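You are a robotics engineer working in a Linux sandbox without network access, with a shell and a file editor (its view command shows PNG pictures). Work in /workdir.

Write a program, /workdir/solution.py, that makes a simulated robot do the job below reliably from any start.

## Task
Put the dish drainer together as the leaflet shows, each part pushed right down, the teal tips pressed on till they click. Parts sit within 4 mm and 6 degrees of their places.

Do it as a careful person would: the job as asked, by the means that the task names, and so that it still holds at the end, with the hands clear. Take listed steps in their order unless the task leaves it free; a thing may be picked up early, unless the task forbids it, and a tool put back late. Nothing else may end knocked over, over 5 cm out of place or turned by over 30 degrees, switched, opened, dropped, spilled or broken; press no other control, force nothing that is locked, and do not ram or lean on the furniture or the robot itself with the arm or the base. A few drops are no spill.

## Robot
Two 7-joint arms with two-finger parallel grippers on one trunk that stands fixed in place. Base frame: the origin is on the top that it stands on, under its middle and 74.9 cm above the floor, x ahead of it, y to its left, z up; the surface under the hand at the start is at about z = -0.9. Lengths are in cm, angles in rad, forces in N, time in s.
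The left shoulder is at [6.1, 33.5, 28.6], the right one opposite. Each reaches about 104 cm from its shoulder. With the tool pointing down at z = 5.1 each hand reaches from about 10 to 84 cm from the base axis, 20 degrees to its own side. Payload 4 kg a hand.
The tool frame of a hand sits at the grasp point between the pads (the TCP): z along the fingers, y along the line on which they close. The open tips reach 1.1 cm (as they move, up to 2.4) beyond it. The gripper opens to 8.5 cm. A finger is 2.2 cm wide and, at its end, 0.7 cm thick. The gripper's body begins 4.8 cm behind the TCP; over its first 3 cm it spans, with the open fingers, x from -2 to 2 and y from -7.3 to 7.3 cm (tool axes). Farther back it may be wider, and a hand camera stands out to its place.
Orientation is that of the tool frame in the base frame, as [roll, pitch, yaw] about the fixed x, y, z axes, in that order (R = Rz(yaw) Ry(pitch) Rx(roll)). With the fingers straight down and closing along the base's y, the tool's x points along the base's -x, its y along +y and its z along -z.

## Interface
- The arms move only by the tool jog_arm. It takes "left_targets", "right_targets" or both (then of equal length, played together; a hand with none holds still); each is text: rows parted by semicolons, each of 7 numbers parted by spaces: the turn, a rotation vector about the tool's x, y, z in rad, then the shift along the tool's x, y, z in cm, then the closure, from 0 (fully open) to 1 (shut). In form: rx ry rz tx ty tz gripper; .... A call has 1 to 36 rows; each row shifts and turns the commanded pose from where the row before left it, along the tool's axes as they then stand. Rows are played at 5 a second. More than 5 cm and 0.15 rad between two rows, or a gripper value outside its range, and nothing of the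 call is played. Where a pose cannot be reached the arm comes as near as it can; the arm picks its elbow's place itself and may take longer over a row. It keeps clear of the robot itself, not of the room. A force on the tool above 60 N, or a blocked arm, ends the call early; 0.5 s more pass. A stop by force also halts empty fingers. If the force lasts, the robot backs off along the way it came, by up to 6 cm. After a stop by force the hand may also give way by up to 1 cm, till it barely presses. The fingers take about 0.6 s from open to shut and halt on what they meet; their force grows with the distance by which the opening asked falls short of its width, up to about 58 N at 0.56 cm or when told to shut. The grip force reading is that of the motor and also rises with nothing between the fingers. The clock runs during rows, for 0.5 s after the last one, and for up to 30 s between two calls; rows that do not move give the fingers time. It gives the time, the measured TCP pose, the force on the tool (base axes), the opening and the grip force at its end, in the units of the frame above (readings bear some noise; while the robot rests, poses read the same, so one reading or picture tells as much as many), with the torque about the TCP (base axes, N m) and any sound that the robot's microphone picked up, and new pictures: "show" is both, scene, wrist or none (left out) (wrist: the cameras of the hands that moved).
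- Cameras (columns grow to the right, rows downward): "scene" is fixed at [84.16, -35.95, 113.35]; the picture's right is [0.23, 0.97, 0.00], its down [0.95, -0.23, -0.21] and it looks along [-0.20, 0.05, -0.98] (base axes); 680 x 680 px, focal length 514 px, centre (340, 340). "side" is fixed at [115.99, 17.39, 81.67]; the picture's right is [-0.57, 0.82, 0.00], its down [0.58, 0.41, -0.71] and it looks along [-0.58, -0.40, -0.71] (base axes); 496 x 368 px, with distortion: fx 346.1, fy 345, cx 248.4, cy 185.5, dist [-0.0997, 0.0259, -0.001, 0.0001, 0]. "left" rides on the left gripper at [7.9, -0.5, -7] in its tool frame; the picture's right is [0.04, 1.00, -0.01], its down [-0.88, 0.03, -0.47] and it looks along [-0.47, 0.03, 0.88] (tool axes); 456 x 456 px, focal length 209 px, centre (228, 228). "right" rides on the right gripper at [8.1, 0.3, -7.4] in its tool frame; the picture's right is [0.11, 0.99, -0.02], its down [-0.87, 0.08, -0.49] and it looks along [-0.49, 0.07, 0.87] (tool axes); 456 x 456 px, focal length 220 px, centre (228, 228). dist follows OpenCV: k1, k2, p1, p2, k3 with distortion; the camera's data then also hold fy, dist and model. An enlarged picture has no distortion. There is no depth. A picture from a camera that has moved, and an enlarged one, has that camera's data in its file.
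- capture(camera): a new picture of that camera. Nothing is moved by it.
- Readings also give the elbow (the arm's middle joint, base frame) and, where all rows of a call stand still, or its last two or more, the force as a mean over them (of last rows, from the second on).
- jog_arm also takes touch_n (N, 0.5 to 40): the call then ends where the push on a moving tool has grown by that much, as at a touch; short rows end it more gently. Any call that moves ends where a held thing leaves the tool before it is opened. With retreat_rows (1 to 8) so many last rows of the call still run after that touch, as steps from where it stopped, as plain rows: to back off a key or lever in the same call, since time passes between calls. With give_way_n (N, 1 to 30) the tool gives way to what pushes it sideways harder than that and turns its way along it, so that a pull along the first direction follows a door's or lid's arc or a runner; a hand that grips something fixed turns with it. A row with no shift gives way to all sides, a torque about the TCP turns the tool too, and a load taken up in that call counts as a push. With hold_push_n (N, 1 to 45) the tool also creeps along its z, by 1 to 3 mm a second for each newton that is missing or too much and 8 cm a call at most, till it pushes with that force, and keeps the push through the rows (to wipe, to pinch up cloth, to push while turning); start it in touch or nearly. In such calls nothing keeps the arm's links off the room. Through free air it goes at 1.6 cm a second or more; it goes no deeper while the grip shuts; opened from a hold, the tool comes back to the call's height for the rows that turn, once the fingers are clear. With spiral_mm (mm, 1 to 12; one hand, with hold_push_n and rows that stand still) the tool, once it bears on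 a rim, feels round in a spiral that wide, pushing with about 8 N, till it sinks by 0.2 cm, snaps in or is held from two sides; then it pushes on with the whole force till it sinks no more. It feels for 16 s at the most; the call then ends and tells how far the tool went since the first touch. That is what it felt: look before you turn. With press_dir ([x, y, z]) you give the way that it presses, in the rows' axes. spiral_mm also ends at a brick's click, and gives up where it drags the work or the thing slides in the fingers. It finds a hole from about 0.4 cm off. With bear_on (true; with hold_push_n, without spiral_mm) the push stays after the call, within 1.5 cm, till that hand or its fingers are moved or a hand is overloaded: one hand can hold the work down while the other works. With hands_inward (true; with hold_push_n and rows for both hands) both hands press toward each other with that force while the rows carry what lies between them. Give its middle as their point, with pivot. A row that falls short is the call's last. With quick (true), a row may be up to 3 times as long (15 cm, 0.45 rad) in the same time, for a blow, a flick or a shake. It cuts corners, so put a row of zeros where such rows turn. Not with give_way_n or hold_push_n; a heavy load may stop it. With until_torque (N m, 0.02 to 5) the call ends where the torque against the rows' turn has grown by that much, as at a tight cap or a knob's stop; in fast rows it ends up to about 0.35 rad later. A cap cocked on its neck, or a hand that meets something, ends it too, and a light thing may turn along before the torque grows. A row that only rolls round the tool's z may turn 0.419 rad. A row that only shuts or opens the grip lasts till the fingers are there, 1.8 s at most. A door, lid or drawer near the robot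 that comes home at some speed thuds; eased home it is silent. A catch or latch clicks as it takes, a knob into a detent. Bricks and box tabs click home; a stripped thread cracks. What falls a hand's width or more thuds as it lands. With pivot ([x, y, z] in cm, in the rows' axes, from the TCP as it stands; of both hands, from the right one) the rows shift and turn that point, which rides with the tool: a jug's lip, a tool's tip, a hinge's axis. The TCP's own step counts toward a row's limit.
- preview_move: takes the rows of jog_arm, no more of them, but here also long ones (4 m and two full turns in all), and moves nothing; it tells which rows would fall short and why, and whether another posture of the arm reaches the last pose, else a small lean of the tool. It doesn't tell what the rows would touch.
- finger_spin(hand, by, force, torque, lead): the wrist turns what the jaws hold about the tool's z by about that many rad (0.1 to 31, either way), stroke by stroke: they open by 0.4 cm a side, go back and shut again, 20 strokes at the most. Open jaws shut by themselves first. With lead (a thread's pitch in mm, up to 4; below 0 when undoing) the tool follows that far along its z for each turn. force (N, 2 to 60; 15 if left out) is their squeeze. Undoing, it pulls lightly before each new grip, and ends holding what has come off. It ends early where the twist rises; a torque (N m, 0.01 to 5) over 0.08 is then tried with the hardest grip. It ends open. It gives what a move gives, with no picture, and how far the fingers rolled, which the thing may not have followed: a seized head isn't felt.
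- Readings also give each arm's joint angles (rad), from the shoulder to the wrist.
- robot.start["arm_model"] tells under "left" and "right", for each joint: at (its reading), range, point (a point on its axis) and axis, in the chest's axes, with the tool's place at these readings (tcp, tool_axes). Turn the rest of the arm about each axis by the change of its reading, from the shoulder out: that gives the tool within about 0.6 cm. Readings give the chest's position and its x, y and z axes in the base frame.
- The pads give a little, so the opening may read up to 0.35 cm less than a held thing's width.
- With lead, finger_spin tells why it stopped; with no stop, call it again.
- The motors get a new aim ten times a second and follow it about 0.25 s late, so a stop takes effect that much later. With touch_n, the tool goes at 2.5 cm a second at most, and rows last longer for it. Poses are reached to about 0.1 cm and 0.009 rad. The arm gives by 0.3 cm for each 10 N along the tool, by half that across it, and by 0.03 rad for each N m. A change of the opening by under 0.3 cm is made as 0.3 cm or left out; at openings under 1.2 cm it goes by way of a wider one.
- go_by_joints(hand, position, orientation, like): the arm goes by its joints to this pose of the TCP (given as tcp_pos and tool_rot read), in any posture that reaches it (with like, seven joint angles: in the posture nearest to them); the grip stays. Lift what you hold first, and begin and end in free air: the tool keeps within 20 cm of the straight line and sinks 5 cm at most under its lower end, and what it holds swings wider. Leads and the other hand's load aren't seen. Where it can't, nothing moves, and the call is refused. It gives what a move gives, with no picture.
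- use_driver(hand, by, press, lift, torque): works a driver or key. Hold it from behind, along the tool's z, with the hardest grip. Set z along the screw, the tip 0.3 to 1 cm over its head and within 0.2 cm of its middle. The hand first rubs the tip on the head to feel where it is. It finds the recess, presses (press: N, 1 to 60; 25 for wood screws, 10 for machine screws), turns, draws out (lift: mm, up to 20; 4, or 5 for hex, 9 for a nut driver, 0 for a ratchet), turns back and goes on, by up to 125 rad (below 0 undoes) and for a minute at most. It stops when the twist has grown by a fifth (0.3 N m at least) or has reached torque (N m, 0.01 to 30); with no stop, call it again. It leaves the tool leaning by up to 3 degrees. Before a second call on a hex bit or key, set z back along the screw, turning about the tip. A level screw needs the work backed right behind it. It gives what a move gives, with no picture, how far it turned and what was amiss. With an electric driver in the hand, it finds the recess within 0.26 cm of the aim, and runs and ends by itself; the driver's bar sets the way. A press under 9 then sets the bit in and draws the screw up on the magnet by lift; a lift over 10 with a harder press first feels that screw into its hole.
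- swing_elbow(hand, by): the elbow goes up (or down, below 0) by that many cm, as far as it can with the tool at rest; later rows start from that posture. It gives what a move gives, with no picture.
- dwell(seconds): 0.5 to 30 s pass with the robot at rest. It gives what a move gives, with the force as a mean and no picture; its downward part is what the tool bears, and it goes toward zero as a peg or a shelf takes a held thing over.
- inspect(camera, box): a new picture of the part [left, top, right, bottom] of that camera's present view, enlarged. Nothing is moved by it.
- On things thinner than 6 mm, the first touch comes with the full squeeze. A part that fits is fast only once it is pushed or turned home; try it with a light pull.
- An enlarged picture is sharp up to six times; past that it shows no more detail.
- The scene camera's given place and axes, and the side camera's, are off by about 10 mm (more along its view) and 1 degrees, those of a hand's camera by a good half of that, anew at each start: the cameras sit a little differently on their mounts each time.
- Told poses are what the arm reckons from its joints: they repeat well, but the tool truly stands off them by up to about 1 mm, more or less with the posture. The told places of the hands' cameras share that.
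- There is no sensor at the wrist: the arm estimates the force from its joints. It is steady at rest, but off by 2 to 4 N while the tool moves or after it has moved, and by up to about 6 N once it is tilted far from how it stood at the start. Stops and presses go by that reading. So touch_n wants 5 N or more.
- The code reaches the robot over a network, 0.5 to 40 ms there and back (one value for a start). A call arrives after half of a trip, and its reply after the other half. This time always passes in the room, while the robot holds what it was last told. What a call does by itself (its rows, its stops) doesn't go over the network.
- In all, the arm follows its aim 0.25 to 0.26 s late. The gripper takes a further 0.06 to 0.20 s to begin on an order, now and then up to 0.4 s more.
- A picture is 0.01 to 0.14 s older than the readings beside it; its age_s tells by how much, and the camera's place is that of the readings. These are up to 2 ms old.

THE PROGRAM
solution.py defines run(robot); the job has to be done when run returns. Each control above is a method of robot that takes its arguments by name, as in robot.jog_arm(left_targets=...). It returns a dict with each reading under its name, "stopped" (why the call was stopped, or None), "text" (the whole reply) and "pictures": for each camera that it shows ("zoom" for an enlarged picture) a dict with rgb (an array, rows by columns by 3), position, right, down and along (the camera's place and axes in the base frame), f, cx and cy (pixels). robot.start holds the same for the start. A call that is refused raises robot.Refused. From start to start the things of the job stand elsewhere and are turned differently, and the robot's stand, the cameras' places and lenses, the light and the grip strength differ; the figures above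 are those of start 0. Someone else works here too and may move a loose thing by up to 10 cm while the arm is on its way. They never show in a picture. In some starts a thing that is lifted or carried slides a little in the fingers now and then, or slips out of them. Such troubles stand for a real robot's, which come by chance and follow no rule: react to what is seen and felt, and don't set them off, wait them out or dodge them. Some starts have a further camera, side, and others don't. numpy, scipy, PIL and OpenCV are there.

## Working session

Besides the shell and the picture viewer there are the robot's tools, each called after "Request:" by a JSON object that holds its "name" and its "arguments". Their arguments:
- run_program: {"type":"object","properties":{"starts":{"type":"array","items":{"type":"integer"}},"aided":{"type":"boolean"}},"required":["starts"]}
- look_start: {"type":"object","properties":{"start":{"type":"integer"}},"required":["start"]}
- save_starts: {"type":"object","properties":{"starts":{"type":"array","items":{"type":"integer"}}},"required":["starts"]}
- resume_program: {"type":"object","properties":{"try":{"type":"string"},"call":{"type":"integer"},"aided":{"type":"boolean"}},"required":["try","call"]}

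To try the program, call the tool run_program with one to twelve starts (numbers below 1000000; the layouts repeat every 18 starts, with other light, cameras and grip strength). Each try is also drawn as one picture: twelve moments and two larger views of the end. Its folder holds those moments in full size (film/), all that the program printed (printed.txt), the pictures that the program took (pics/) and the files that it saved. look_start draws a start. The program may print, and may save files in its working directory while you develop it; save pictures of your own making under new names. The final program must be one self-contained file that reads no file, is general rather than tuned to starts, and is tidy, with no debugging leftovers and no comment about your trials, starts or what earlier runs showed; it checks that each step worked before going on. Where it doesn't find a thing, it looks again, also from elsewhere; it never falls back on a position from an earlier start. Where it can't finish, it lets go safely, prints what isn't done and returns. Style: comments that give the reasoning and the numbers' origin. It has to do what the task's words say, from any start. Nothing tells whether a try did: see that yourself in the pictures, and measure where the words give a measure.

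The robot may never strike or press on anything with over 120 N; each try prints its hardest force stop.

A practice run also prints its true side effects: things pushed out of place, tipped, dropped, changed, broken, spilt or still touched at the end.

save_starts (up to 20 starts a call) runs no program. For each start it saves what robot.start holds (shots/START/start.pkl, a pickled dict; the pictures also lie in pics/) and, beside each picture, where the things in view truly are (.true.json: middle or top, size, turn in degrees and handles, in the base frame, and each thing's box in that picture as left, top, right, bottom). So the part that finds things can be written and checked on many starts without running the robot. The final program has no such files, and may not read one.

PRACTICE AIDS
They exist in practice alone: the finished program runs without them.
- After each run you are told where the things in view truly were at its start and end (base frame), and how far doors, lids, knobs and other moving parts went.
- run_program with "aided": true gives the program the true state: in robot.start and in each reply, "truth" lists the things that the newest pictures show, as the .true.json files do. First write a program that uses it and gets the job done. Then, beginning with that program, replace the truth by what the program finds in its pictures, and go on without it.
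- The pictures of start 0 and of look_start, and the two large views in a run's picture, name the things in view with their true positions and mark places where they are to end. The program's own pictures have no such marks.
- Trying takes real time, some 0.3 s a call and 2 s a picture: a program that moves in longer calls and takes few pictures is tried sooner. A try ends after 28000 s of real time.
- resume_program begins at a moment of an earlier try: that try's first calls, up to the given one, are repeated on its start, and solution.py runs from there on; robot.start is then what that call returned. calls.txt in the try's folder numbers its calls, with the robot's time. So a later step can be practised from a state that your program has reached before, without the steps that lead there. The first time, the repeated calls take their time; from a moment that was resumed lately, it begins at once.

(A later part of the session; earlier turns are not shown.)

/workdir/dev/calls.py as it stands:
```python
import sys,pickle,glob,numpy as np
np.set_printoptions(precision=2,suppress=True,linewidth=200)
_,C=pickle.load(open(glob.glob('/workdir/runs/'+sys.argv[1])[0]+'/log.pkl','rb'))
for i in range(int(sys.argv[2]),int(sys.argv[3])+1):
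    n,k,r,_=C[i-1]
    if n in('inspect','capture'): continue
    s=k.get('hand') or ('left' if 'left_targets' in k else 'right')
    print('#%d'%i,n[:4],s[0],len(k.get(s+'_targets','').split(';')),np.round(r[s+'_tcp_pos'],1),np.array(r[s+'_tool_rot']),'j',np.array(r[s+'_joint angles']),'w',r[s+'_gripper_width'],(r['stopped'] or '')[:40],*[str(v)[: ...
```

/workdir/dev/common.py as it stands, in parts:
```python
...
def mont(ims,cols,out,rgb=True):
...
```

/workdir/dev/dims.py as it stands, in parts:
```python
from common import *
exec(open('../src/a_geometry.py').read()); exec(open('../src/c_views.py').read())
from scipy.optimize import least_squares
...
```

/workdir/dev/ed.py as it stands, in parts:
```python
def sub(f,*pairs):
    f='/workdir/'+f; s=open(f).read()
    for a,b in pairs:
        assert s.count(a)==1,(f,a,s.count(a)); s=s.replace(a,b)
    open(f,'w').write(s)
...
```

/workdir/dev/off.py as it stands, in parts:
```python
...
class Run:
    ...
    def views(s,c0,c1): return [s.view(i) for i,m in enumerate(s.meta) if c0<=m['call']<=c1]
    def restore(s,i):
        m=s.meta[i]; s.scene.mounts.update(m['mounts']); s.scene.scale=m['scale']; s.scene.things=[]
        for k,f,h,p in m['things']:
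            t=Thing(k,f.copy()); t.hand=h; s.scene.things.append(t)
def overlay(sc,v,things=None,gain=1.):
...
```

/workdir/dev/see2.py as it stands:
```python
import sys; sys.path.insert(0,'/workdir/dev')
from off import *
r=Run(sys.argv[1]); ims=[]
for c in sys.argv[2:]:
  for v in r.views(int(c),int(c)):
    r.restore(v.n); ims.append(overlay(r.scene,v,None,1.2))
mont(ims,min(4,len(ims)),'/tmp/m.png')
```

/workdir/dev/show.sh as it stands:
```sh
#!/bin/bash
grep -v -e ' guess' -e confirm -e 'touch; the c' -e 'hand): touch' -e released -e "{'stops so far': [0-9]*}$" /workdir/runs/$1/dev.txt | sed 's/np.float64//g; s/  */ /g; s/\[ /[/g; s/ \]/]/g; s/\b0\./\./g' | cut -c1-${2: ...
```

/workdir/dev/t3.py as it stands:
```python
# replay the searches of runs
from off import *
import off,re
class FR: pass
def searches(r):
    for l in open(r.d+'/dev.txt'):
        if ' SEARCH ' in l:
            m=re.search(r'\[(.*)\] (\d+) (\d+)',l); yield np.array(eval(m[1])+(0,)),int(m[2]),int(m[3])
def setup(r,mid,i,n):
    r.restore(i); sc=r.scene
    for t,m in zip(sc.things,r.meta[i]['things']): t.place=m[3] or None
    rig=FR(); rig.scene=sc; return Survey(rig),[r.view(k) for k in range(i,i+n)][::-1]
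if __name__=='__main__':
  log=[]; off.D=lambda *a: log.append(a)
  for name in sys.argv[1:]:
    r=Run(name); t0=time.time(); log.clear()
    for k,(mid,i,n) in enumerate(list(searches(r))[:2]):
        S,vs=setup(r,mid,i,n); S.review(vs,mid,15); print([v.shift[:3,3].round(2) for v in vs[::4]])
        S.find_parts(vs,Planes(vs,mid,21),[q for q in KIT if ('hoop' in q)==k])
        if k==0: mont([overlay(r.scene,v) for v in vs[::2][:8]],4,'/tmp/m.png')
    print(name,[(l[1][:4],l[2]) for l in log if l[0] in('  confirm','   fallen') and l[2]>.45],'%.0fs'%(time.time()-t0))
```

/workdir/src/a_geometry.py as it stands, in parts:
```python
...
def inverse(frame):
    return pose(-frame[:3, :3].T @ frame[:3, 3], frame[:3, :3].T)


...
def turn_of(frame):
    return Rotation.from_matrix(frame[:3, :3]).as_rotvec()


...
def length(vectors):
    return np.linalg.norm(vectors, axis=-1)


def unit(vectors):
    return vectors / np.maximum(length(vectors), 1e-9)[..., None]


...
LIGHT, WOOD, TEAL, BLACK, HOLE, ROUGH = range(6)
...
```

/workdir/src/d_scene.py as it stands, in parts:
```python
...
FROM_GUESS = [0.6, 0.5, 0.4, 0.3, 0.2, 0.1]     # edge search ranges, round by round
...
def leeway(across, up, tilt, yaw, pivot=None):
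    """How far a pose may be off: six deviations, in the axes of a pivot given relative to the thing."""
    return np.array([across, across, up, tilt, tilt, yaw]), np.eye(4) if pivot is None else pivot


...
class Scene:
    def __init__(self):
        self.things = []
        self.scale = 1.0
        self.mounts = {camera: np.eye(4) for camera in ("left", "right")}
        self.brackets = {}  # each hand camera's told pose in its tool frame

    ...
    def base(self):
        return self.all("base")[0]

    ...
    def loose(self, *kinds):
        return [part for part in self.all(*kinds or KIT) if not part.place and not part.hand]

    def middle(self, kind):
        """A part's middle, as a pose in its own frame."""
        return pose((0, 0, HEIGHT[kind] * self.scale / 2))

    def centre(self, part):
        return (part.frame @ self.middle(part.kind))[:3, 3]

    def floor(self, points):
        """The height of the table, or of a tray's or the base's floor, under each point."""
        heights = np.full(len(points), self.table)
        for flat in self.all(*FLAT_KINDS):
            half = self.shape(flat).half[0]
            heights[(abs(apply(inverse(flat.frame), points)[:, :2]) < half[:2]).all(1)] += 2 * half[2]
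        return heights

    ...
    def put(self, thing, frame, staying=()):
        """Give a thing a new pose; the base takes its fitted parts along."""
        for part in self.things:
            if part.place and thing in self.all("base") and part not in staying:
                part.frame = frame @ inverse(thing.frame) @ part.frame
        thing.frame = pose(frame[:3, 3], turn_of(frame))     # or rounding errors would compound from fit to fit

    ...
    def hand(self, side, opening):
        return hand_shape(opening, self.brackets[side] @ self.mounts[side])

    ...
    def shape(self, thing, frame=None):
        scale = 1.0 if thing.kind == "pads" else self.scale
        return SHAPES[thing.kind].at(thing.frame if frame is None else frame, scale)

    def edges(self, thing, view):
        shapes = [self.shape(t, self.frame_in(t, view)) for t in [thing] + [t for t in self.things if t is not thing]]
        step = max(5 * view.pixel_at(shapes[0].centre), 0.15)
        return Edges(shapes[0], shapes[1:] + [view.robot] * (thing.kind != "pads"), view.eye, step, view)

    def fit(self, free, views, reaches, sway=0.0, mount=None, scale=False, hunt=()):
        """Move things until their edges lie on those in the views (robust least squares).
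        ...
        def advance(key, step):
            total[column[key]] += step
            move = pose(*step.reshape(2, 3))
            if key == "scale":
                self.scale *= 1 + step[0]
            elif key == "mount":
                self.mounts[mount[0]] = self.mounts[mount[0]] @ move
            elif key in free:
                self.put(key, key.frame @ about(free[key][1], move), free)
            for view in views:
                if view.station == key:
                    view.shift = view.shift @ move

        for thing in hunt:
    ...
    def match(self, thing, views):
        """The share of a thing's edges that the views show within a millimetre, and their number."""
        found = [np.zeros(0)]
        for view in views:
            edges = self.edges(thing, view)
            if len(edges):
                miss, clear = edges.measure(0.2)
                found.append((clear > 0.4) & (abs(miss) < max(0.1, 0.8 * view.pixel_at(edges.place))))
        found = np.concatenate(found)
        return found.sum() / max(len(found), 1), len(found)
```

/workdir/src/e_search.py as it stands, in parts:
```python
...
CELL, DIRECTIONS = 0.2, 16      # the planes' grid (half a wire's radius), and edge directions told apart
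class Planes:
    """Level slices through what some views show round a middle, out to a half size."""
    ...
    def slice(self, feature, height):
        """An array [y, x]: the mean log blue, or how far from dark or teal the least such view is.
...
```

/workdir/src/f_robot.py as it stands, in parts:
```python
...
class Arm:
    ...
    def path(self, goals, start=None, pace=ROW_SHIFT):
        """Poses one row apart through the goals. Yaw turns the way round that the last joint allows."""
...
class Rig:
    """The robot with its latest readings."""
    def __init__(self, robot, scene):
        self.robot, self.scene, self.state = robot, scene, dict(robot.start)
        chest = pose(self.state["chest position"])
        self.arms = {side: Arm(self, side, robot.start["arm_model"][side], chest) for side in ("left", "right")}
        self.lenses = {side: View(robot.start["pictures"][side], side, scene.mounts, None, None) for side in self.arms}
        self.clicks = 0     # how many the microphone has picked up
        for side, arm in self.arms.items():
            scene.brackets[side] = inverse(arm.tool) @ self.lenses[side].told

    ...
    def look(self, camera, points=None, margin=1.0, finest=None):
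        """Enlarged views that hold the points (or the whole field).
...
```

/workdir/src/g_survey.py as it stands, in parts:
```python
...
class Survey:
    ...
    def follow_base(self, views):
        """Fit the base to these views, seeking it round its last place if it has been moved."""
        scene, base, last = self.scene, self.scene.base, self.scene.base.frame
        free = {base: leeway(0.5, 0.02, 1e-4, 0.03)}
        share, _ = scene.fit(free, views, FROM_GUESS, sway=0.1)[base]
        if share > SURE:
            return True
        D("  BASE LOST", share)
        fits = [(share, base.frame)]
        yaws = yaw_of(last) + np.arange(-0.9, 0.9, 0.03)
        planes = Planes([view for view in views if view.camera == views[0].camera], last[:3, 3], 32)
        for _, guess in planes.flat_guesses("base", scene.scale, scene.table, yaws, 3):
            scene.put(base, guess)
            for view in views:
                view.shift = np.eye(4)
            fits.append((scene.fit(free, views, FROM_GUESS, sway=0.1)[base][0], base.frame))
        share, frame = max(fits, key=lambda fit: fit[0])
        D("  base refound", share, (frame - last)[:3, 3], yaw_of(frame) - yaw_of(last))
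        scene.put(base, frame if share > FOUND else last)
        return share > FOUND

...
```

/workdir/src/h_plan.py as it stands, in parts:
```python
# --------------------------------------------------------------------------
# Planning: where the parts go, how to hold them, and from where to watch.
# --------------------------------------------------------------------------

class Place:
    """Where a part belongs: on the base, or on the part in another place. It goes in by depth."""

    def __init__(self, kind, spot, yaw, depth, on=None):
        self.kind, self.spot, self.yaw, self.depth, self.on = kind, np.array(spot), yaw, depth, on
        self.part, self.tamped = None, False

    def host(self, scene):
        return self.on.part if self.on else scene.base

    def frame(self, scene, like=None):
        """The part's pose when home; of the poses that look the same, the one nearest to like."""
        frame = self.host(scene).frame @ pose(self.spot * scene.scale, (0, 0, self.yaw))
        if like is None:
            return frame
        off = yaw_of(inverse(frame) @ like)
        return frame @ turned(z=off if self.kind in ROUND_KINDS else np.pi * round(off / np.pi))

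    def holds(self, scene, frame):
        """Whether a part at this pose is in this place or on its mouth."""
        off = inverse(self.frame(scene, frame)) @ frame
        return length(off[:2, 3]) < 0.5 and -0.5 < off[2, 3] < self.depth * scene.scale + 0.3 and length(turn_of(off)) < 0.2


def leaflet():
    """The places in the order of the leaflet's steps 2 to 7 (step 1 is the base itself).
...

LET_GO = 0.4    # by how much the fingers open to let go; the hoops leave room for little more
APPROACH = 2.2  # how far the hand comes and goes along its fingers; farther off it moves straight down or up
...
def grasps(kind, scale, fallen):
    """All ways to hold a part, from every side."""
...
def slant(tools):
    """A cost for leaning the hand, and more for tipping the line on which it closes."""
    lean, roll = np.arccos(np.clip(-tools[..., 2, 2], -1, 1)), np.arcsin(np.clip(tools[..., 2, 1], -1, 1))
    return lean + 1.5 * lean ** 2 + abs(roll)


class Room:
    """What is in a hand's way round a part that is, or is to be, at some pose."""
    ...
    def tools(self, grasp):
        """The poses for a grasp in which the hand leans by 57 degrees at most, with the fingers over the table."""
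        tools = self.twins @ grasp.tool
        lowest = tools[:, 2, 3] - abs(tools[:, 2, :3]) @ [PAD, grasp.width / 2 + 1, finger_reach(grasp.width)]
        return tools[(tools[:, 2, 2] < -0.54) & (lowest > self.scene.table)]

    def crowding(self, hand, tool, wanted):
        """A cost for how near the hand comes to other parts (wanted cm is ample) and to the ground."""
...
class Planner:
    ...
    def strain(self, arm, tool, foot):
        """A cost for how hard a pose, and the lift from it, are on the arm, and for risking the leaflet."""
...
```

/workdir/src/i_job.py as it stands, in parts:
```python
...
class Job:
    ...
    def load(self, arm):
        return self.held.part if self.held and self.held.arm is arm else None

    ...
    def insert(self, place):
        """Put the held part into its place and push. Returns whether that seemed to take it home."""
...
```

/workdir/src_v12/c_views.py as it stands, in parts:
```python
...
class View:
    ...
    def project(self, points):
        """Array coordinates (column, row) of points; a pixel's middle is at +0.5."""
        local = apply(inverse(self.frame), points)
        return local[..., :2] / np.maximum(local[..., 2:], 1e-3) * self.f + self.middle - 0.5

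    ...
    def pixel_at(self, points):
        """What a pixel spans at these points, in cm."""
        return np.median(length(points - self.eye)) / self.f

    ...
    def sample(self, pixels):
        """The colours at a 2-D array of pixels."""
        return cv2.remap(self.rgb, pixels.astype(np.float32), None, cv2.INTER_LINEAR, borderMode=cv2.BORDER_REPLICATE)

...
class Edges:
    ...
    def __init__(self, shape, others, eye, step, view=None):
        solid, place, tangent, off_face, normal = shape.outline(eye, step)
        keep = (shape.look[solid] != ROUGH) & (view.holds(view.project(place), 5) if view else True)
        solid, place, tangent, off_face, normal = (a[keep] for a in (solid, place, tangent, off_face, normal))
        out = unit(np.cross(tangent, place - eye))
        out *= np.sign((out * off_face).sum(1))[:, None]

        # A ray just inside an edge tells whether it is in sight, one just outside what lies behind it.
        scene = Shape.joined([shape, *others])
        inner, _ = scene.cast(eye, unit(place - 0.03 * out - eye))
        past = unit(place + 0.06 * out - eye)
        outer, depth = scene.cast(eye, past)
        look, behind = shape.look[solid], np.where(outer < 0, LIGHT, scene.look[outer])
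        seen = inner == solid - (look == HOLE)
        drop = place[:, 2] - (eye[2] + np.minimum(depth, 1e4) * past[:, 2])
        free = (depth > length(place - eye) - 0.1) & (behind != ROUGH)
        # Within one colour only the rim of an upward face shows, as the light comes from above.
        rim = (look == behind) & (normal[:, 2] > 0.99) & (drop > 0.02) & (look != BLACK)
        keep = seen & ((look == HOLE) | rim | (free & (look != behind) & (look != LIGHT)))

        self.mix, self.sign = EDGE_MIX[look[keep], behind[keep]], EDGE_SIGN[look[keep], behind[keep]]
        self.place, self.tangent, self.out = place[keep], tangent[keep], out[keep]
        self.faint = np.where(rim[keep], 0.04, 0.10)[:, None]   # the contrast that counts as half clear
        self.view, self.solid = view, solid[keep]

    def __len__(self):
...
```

View /tmp/m.png

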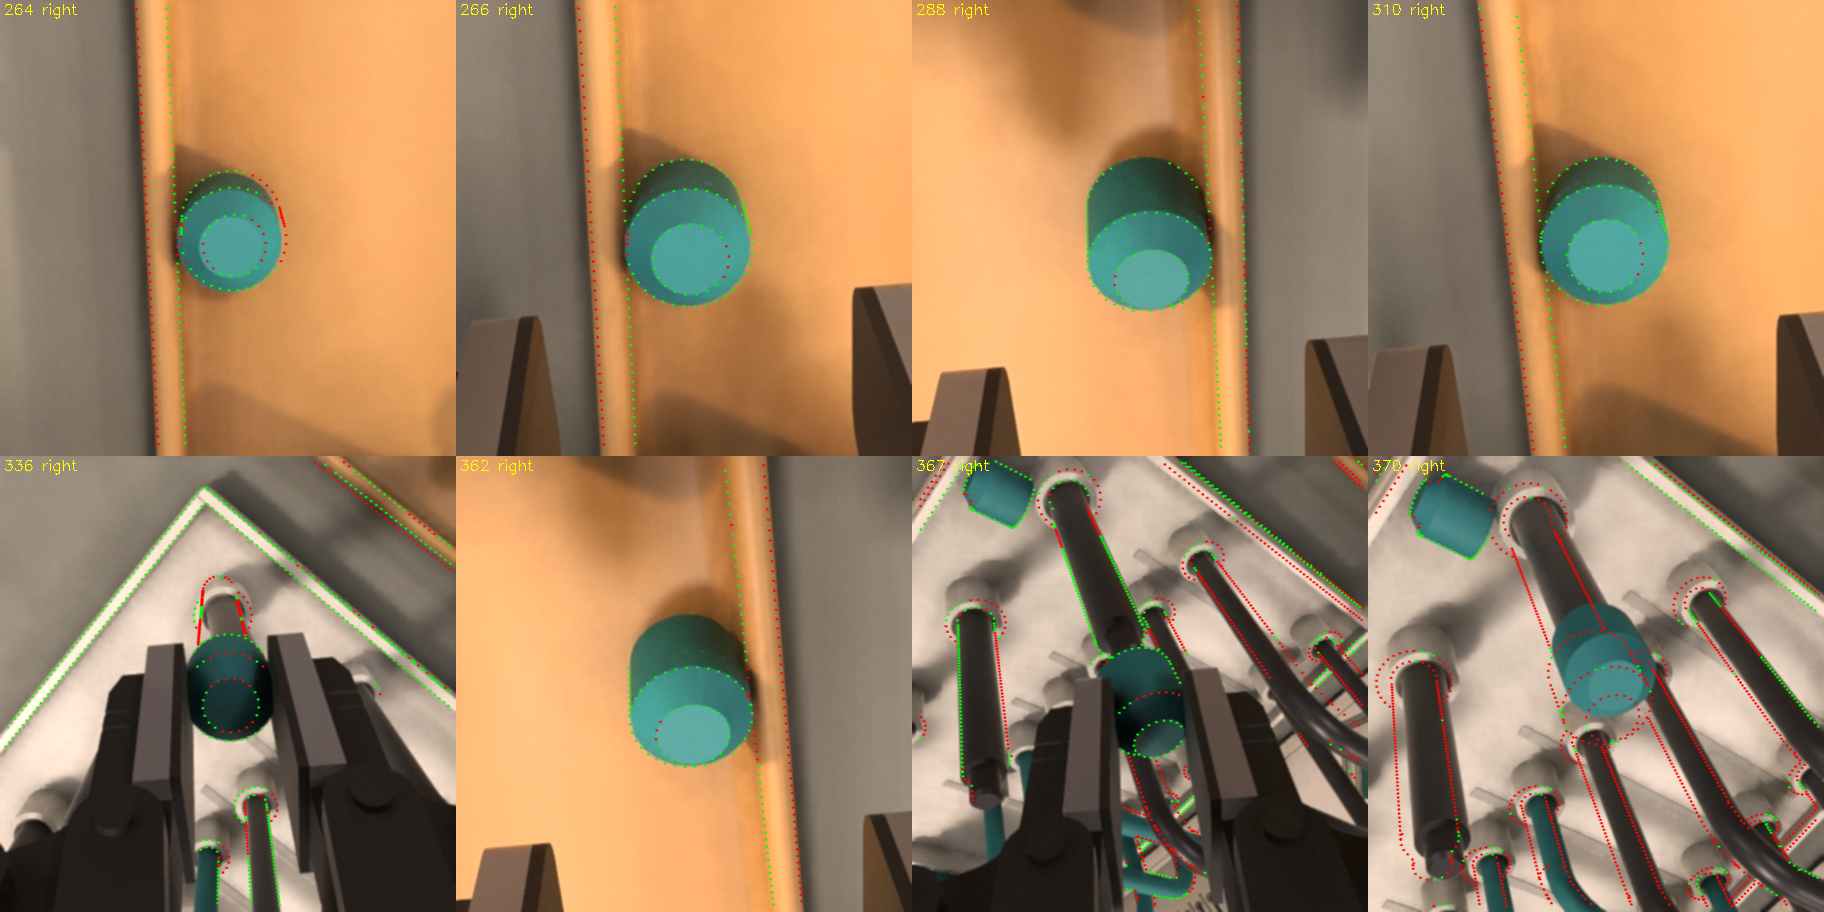

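```bash
cd /workdir && bash dev/show.sh 016_start30 150 | awk '$1>780' | grep -v -e fallen -e guesses -e 'missing {}' -e SWING -e swung | head -62
```

```text
 782.3 #626 pre-grasp .94 148 [.037 .078 .003] [-.001 .001 .]
 787.6 #629 pre-grasp .91 141 [.048 .044 -.001] [-. . .]
 792.9 #633 gripped 1.13 of 1.18 [1.5, 1.9, -.1] [.196 .087 .222]
 806.1 #641 SLID ((.904), 125) 59.75 79.0
 806.1 #641 sight 1.13 base .78/535 peg .66/119 [.07 -.01 .32] [-.003 .071 -.001]
 809.1 #644 SLID ((.8770491803278688), 122) 55.1 90.99999999999999
 809.1 #644 sight 1.13 base .86/529 peg .84/103 [-.25 -.08 -.83] [-.014 .05 .003]
 810.9 #647 SLID ((.8857142857142857), 105) 48.74999999999999 88.50000000000001
 810.9 #647 sight 1.13 base .79/481 peg .92/235 [.32 .14 1.07] [-.014 .117 .003]
 812.8 #650 sight 1.13 base .87/558 peg .82/237 [-.03 -. .07] [-. .004 -.]
 819.2 #653 touch -.55 [-.038 -.08 -.549] [.0, -.4, .1]
 820.7 #654 push 12 [-.048 -.16 -.619] [3.2, -4.0, 10.2] 1.13
 822.2 #655 push 20 [.012 -.44 -.779] [4.5, -5.9, 18.1] 1.13
 829.0 #664 CHECK .18 130 [.035 .023 -.513] tilt .002 peg base [51.101 -11.996 -.78]
 829.0 #664 TROUBLE the peg does not stand in its place
 840.0 #667 > jog_arm {} {'right hand out of reach, approached as far as the arm can': 'row 10 (row 10: joint 6 at its end (1 is at the shoulder); sho
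 857.0 #693 SEARCH [58.133, -8.484] 302 20
 857.0 #693 gone? peg .38 360 [58.133 -8.484 .08]
 857.0 #693 FOUND peg .99 365 [54.617 -3.499 1.263] up [. 1. -.]
 857.0 #693 RELAY 0
 871.4 #695 SPOT right [31.045 -57.956 -.688] .1
 871.4 #695 === PLAN 11 peg right cost 6.4 at [54.617 -3.499 1.263] lean .00 .00 open 1.8 [-.825 . 2.175]
 889.2 #699 pre-grasp .99 141 [.005 -.067 -.005] [-.001 -. -.002]
 893.4 #702 pre-grasp 1.0 148 [.001 -.001 -.01] [-.002 -. -.]
 899.0 #706 gripped 1.15 of 1.18 [-1.1, -.7, .9] [.072 -.048 .315]
 915.9 #712 set down -.32566898446243187
 937.0 #742 SEARCH [27.786, -54.618] 325 20
 937.0 #742 === PLAN 11 peg right cost 4.4 at [27.753 -54.59 -.034] lean .79 .79 open 2.8 [.825 . 2.175]
 945.4 #747 pre-grasp .81 140 [.064 -.006 -.007] [-.001 -.001 .002]
 950.7 #750 pre-grasp .04 142 [.029 -.03 -.009] [-.001 -.001 .001]
 950.7 #750 TROUBLE the peg is no longer where it was
 971.4 #778 SEARCH [30.997, -57.827] 347 20
 971.4 #778 FOUND peg 1.0 531 [27.752 -54.584 -.111] up [. 1. -.]
 971.4 #778 === PLAN 11 peg right cost 5.0 at [27.752 -54.584 -.111] lean .79 .79 open 2.8 [.825 . 2.175]
 984.8 #782 pre-grasp .86 131 [.068 .001 -.008] [-.001 -.001 -.001]
 990.0 #785 pre-grasp .0 143 [.024 -.023 -.009] [-.001 -.001 .]
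 990.0 #785 TROUBLE the peg is no longer where it was
1010.8 #813 SEARCH [31.0, -57.818] 369 20
1010.8 #813 FOUND peg 1.0 524 [27.749 -54.592 -.109] up [. 1. -.]
1010.8 #813 === PLAN 11 peg right cost 7.6 at [27.749 -54.592 -.109] lean .79 .79 open 2.8 [.825 . 2.175]
1024.5 #817 pre-grasp .8 141 [.06 .008 -.008] [-.001 -.001 .001]
1029.8 #820 pre-grasp .04 142 [.014 -.015 -.006] [-.001 -.001 .001]
1029.8 #820 TROUBLE the peg is no longer where it was
1050.5 #848 SEARCH [30.996, -57.827] 391 20
1050.5 #848 FOUND peg 1.0 540 [27.752 -54.588 -.103] up [. 1. -.]
1050.5 #848 === PLAN 11 peg right cost 7.9 at [27.752 -54.588 -.103] lean .79 .79 open 2.8 [.825 . 2.175]
1062.5 #852 pre-grasp .87 130 [.064 .003 -.009] [-.001 -.001 -.002]
1067.8 #855 pre-grasp .0 143 [.018 -.016 -.008] [-.001 -.001 .]
1067.8 #855 TROUBLE the peg is no longer where it was
1090.3 #884 SEARCH [31.002, -57.82] 413 20
1090.3 #884 FOUND peg 1.0 528 [27.741 -54.581 -.105] up [-. 1. -.]
1090.3 #884 RELAY 0
1097.6 #886 SPOT right [19.045 -59.956 -.688] .19
1097.6 #886 === PLAN 11 peg right cost .9 at [27.741 -54.581 -.105] lean .00 .00 open 2.8 [. . 2.062]
1102.0 #889 pre-grasp 1.0 150 [.041 -.021 -.006] [-.001 -.001 .]
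1107.1 #892 pre-grasp 1.0 150 [.02 .007 -.014] [-.002 -.002 -.001]
1112.4 #896 gripped 1.15 of 1.18 [-1.7, -1.0, 3.6] [.108 -.009 .235]
1127.0 #902 set down -.2219594517213792
1148.3 #932 SEARCH [22.0, -56.677] 436 20
1148.3 #932 === PLAN 11 peg right cost 4.4 at [15.416 -57.057 -.005] lean .78 .79 open 2.8 [.825 . 2.175]
1155.5 #936 pre-grasp .96 141 [.081 .002 -.] [. . -.002]
1160.8 #939 pre-grasp .99 142 [.022 -.047 -.013] [-.002 -.002 .001]
```

```bash
cd /workdir && cat > dev/touch.py <<'EOF'
import sys,re,glob,collections
out=collections.defaultdict(list)
for d in sorted(sum([glob.glob('/workdir/runs/'+a) for a in sys.argv[1:]],[])):
    cur=None
    for l in open(d+'/dev.txt'):
        w=l.split()
        if len(w)<3: continue
        if w[2]=='===': cur=(w[5] if w[5] not in('low','tall') else 'hoop') if w[3]=='PLAN' else None
        elif w[2]=='touch' and cur: out[cur].append([float(w[3])])
        elif w[2]=='push' and cur: out[cur][-1].append((int(w[3]),float(re.findall(r'\[(.*?)\]',l)[0].split()[2])))
for k,v in out.items():
    print(k,len(v),' '.join('%d'%(100*e[0])+('>%d'%(100*e[1][1]) if len(e)>1 else '')+('>%d'%(100*e[-1][1]) if len(e)>1 else '') for e in sorted(v,key=lambda e:-e[0])[:28 if k=='tip' else 14]))
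EOF
python3 dev/touch.py '013*' '016*'
```

```text
hoop 60 135>129>12 126>117>-6 124>89>-1 123>91>16 119>87>9 115>102>-53 113>97>7 113>90>-2 113>79>-1 112>71>-30 112>87>-1 111>93>0 107>81>-70 101>89>-1
holder 10 0>-6>-6 -2>-4>-5 -2>-3>-4 -3>-3>-3 -6>-8>-9 -6>-6>-7 -8>-9>-9 -8>-7>-8 -8>-6>-6 -9>-9>-12
divider 11 799>798>16 737>735>26 714>714>712 697>695>-3 684>682>2 25>23>22 16>15>14 15>13>13 13>11>11 9>7>7 -2>-1>-2
peg 41 157>76>2 152>137>5 140>128>8 136>134>9 131>128>4 129>123>1 128>119>7 125>122>2 99>87>6 94>55>1 92>91>-4 87>81>-2 86>-55>-55 80>68>-6
tip 40 182>179>174 85>81>28 84>79>-344 82>68>-106 82>79>-10 81>63>-122 78>49>12 77>70>-111 76>64>34 75>63>-95 74>63>0 73>62>16 70>63>37 69>64>25 66>62>-14 66>65>63 65>64>26 64>56>10 64>62>16 64>57>-1 61>58>27 59>56>20 51>44>3 49>38>-5 47>41>-5 42>39>-1 40>8>8 37
```

```bash
cd /workdir/dev && python3 see2.py 016_start30 747 750 936 939 646 647 649 650; bash show.sh 016_start34 150 | awk '$1>800 && $1<870' | cut -c1-130 | head -8; python3 calls.py 016_start29 923 927 | cut -c1-230; grep -m1 "#92[45] .*out of reach" ../runs/016_start29/dev.txt | cut -c1-400
```

```text
 805.2 #703 CHECK .98 130 [.008 -.004 -.06] tilt .019 tip base [44.874 13.714 -.392]
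 805.2 #703 RELAY 0
 813.4 #706 SPOT left [26. 61.714 -.392] .29
 813.4 #706 === PLAN 15 tip left cost 10.6 at [34.147 36.653 .06] lean .00 .00 open 2.6 [. . 2.145]
 823.9 #710 pre-grasp 1.0 84 [.067 -.073 -.] [. . -.]
 828.9 #713 pre-grasp 1.0 80 [.006 .009 .001] [-. . .]
 833.3 #716 gripped 1.56 of 1.60 [-.9, -1.7, 3.2] [-.116 -.02 .073]
 849.6 #722 set down -.2222434729510856
#924 jog_ r 4 [ 66.2 -12.8  13.6] [-3.11 -0.91 -0.98] j [ 0.98  1.05  0.58  1.21  0.48  1.05 -1.89] w 1.67 
#925 jog_ r 3 [ 65.9 -13.1  13.7] [-3.14 -0.89 -0.96] j [ 0.97  1.04  0.57  1.22  0.47  1.06 -1.87] w 1.67 
#926 jog_ r 2 [ 65.7 -13.2  14.6] [ 3.13 -0.88 -0.95] j [ 0.97  1.03  0.56  1.21  0.47  1.07 -1.84] w 1.67 
#927 jog_ l 16 [33.9 59.  39.7] [ 3.14 -0.    0.75] j [-0.58  0.15  0.22  1.4  -0.03  1.58  0.04] w 8.51 
```

View /tmp/m.png

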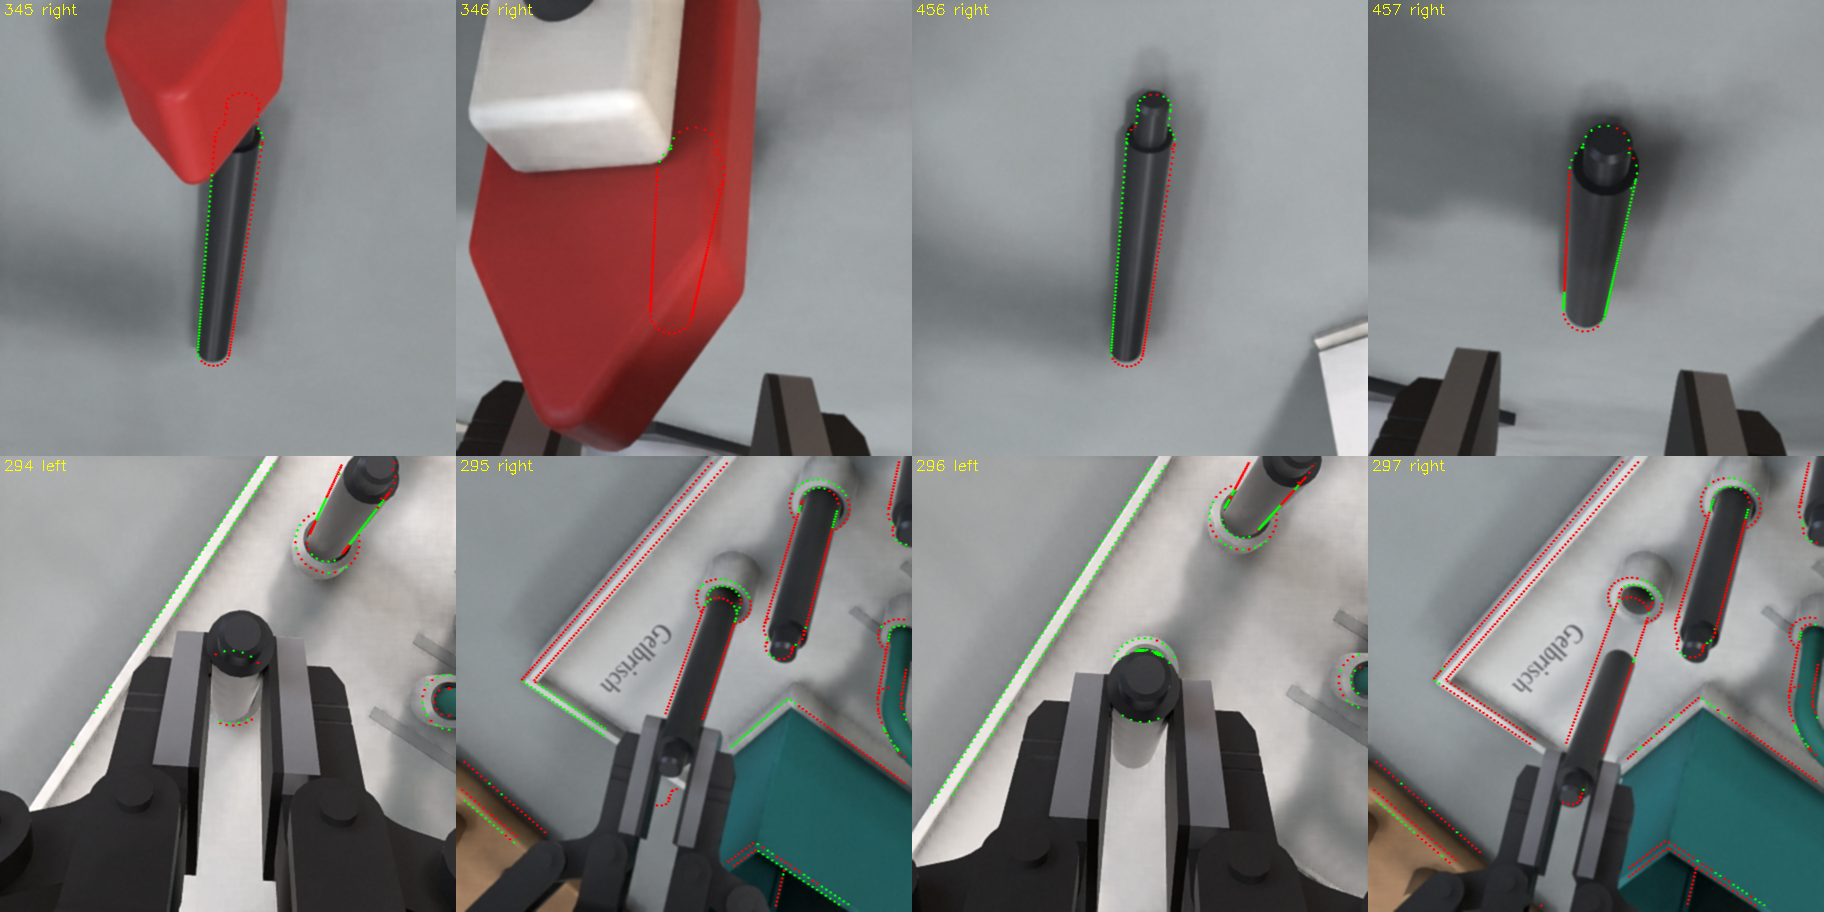

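```bash
cd /workdir/dev && cat > /tmp/v.py <<'EOF'
import sys; sys.path.insert(0,'/workdir/dev')
from t3 import *
ims=[]
for name,i in (('016_start31',369),('016_start29',280),('016_start24',None),('016_start18',None)):
    r=Run(name)
    if i is None:
        c=[int(l.split()[1][1:]) for l in open(r.d+'/dev.txt') if 'BASE LOST' in l][0]; i=[k for k,m in enumerate(r.meta) if m['call']==c][0]
    S,vs=setup(r,None,i,1); sc=r.scene; b=sc.base; f0=b.frame.copy()
    print(name,i,vs[0].camera,'before',sc.match(b,vs),b.frame[:3,3],'eye',vs[0].eye, 'prev cam',r.meta[i-1]['camera'],r.meta[i]['call']-r.meta[i-1]['call'])
    S.follow_base(vs); print(' follow',sc.match(b,vs),(b.frame-f0)[:3,3],turn_of(b.frame@inverse(f0))); ims.append(overlay(sc,vs[0]))
    sc.put(b,f0); res=sc.fit({b:leeway(.5,.5,.02,.03)},vs,FROM_GUESS); print(' free',res[b],(b.frame-f0)[:3,3],turn_of(b.frame@inverse(f0))); ims.append(overlay(sc,vs[0]))
mont(ims,4,'/tmp/m.png')
EOF
python3 /tmp/v.py | cut -c1-170
```

```text
016_start31 369 right before (0.5452865064695009, 541) [ 52.298 -10.032  -0.731] eye [ 66.222 -26.714  23.946] prev cam left 1
 follow (0.7294776119402985, 536) [-0.067  0.128 -0.055] [ 0. -0.  0.]
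 free (0.7570093457943925, 535) [-0.136  0.16  -0.181] [ 0.005  0.007 -0.001]
016_start29 280 right before (0.7606635071090048, 422) [56.137 -5.625 -0.556] eye [ 68.792 -16.412  27.309] prev cam left 1
 follow (0.7708830548926014, 419) [-0.01   0.027  0.009] [0.    0.    0.001]
 free (0.7727272727272727, 418) [-0.019  0.033  0.016] [0.002 0.007 0.002]
016_start24 249 left before (0.6875, 256) [48.25  -2.059 -0.073] eye [42.239  1.281 22.038] prev cam right 1
 follow (0.803921568627451, 255) [-0.03   0.126 -0.008] [-0.    -0.     0.003]
 free (0.81640625, 256) [-0.036  0.143 -0.001] [-0.007 -0.003  0.005]
016_start18 265 right before (0.6228070175438597, 456) [ 52.611 -26.538  -1.098] eye [ 62.87  -46.23   22.283] prev cam left 1
 follow (0.7687224669603524, 454) [-0.003  0.105  0.057] [0.    0.    0.002]
 free (0.7346491228070176, 456) [0.025 0.101 0.142] [ 0.01   0.006 -0.001]
```

View /tmp/m.png

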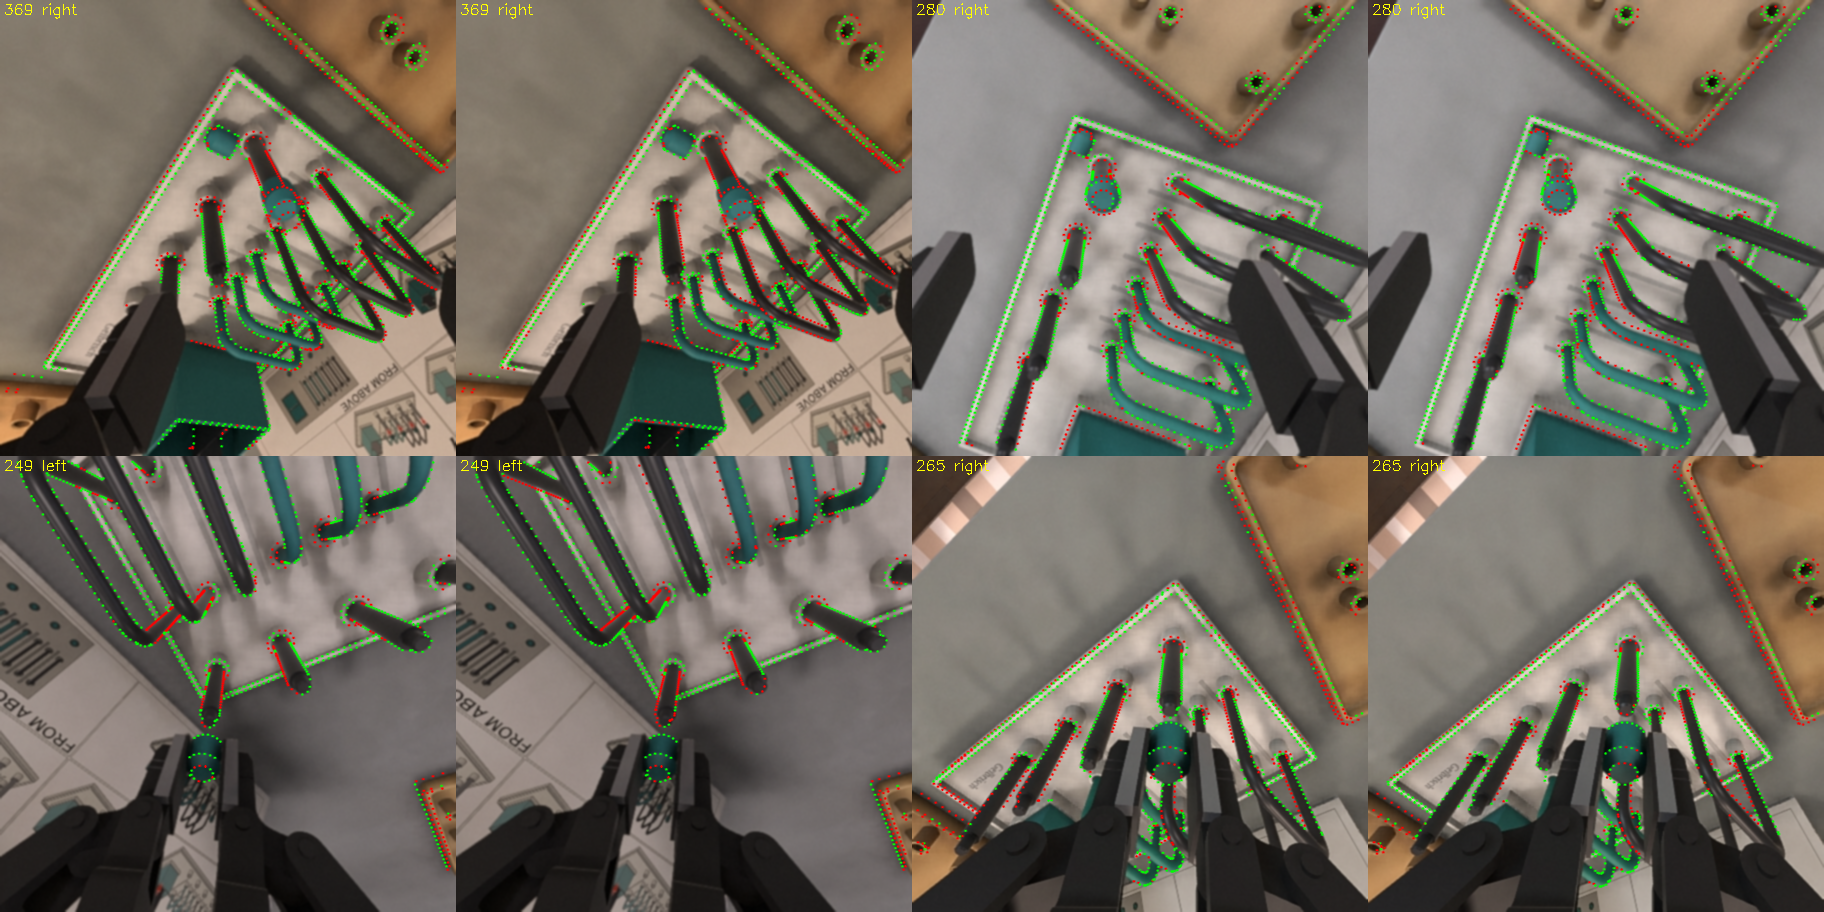

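```bash
cd /workdir/dev && cat > t14.py <<'EOF'
# planner state at a view of a run
from t3 import *
class Fake:
    Refused=Exception
    def __init__(s,i): s.start=load(i)
def state(name,i):
    r=Run(name); sc=r.scene; rig=Rig(Fake(0),sc); i%=len(r.meta); r.restore(i); places=leaflet()
    for pl in places:
        if pl.on and not pl.on.part: continue
        for t,m in zip(sc.things,r.meta[i]['things']):
            if m[3] and t.kind==pl.kind and length((t.frame-pl.frame(sc))[:3,3])<1: t.place,pl.part=pl,t
    return r,sc,rig,Planner(rig),places
if __name__=='__main__':
  for name,i in (('016_start31',-1),('016_start29',300)):
    r,sc,rig,P,places=state(name,i)
    part=min(sc.loose('tip'),key=lambda t:length((t.frame-sc.base.frame)[:3,3])); L=inverse(sc.base.frame)@part.frame
    print(name,sc.centre(part),(L@sc.middle('tip'))[:3,3]/sc.scale,L[:3,2]); room=Room(sc,part,part.frame); print('covered',room.covered)
    out=[]
    for g in grasps('tip',sc.scale,True):
        for tool in room.tools(g):
            for gap in (.8,.5,.3):
                c=room.crowding(sc.hand('right',g.width+2*gap),tool,1.0)
                if c<np.inf: out.append((round(g.cost+c+slant(tool),1),round(c,1),gap,g.contact.round(1).tolist(),(inverse(sc.base.frame)@tool)[:3,2].round(2).tolist(),[round(P.strain(a,tool,room.foot),1) for a in rig.arms.values()]))
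    print(len(out)); [print(o) for o in sorted(out)[:6]]
EOF
python3 t14.py
```

```text
016_start31 [ 60.733 -21.149   1.391] [-10.784  -8.4     2.158] [ 0.102 -0.995  0.001]
covered False
0
016_start29 [ 69.376 -15.198   1.759] [-13.19   -8.655   2.327] [-0.998  0.062 -0.001]
covered False
0
```

```bash
cd /workdir/dev && cp -r ../src /tmp/src_016 && cat > /tmp/e.py <<'EOF'
import sys; sys.path.insert(0,'/workdir/dev')
from ed import *
# Place and leaflet go with the models
s=open('/workdir/src/h_plan.py').read(); i=s.index('class Place:'); j=s.index('LET_GO =')
blk=s[i:j]; open('/workdir/src/h_plan.py','w').write(s[:i].replace('where the parts go, how to hold them, and from where to watch','how to hold the parts, and from where to watch')+s[j:])
open('/workdir/src/b_models.py','a').write('\n\n'+blk.rstrip()+'\n')
sub('src/d_scene.py',('''        self.things = []
''','''        self.things, self.places = [], leaflet()
'''),
('''                found.append((clear > 0.4) & (abs(miss) < max(0.1, 0.8 * view.pixel_at(edges.place))))
''','''                shown = (clear > 0.4) & (abs(miss) < max(0.1, 0.8 * view.pixel_at(edges.place)))
                found.append(shown[~edges.rim] if thing.hand else shown)    # rims fade in the hand's shadow
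'''))
sub('src/c_views.py',
('''        keep = (shape.look[solid] != ROUGH) & (view.holds(view.project(place), 5) if view else True)
''','''        keep = (shape.look[solid] != ROUGH) & (view.holds(view.project(place), 5) if view else True)
        # The points of an edge that is seen nearly end on crowd together, so they are thinned out.
        spread = np.minimum(2 * length(np.cross(tangent, unit(place - eye))), 1)
        keep &= np.diff(np.floor(np.cumsum(spread) + 0.5), prepend=0) > 0
'''),
('''        self.faint = np.where(rim[keep], 0.04, 0.10)[:, None]   # the contrast that counts as half clear
        self.view, self.solid = view, solid[keep]
''','''        self.view, self.rim = view, rim[keep]
        self.faint = np.where(self.rim, 0.04, 0.10)[:, None]    # the contrast that counts as half clear
'''))
sub('src/f_robot.py',
('''        for view in views:
            view.station = camera, self.state["t"]
        return views
''','''        last = self.last_views.get(camera)
        for view in views:
            view.station = camera, self.state["t"]
            if watching and last and abs(view.told - last.told).max() < 0.05:
                view.shift = last.shift
            self.last_views[camera] = view
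        return views
'''.replace('watching and ','')) ,
('''        self.clicks = 0 ''','''        self.last_views = {}
        self.clicks = 0 '''))
EOF
python3 /tmp/e.py; grep -n "\.solid" ../src/*.py; cat > /tmp/v.py <<'EOF'
import sys; sys.path.insert(0,'/workdir/dev')
from t3 import *
ims=[]
for name in ('016_start30','016_start34','015_start9','016_start31','014_start2'):
    r=Run(name); k=0
    for l in open(r.d+'/dev.txt'):
        if ' SPOT ' in l and k<(2 if name[-2:] in('31','t9') else 1):
            k+=1; c=int(l.split()[1][1:]); vs=r.views(c,c); r.restore(vs[0].n); sc=r.scene; side=1 if 'left' in l else -1
            middle = np.array([max(sc.base.frame[0, 3] - 22, 28), sc.base.frame[1, 3] + 40 * side, sc.table])
            planes=Planes(vs,middle,26); layers = np.array([planes.slice(feature, sc.table) for feature in ("blue", "teal")])
            bare = np.nanmedian(layers[:, 80:-80, 80:-80], (1, 2), keepdims=True); odd=np.nan_to_num(abs(layers - bare), nan=0.1).sum(0)
            g=np.indices(odd.shape)[::-1].transpose(1,2,0)*CELL+planes.corner; im=vs[0].sample(vs[0].project(np.dstack([g,np.full(odd.shape,sc.table)]))).astype(np.uint8)
            for y,x in np.argwhere(ndimage.uniform_filter(odd,10)[::10,::10]>.4)*10: cv2.circle(im,(int(x),int(y)),1,(255,0,255),-1)
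            sp=np.array([float(x) for x in re.findall(r'\[(.*?)\]',l)[0].split()]); cv2.circle(im,tuple(int(v) for v in (sp[:2]-planes.corner)/CELL),5,(0,255,0),2)
            ims.append(im)
mont(ims,7,'/tmp/m.png')
EOF
python3 /tmp/v.py
```

```text
(no output)
```

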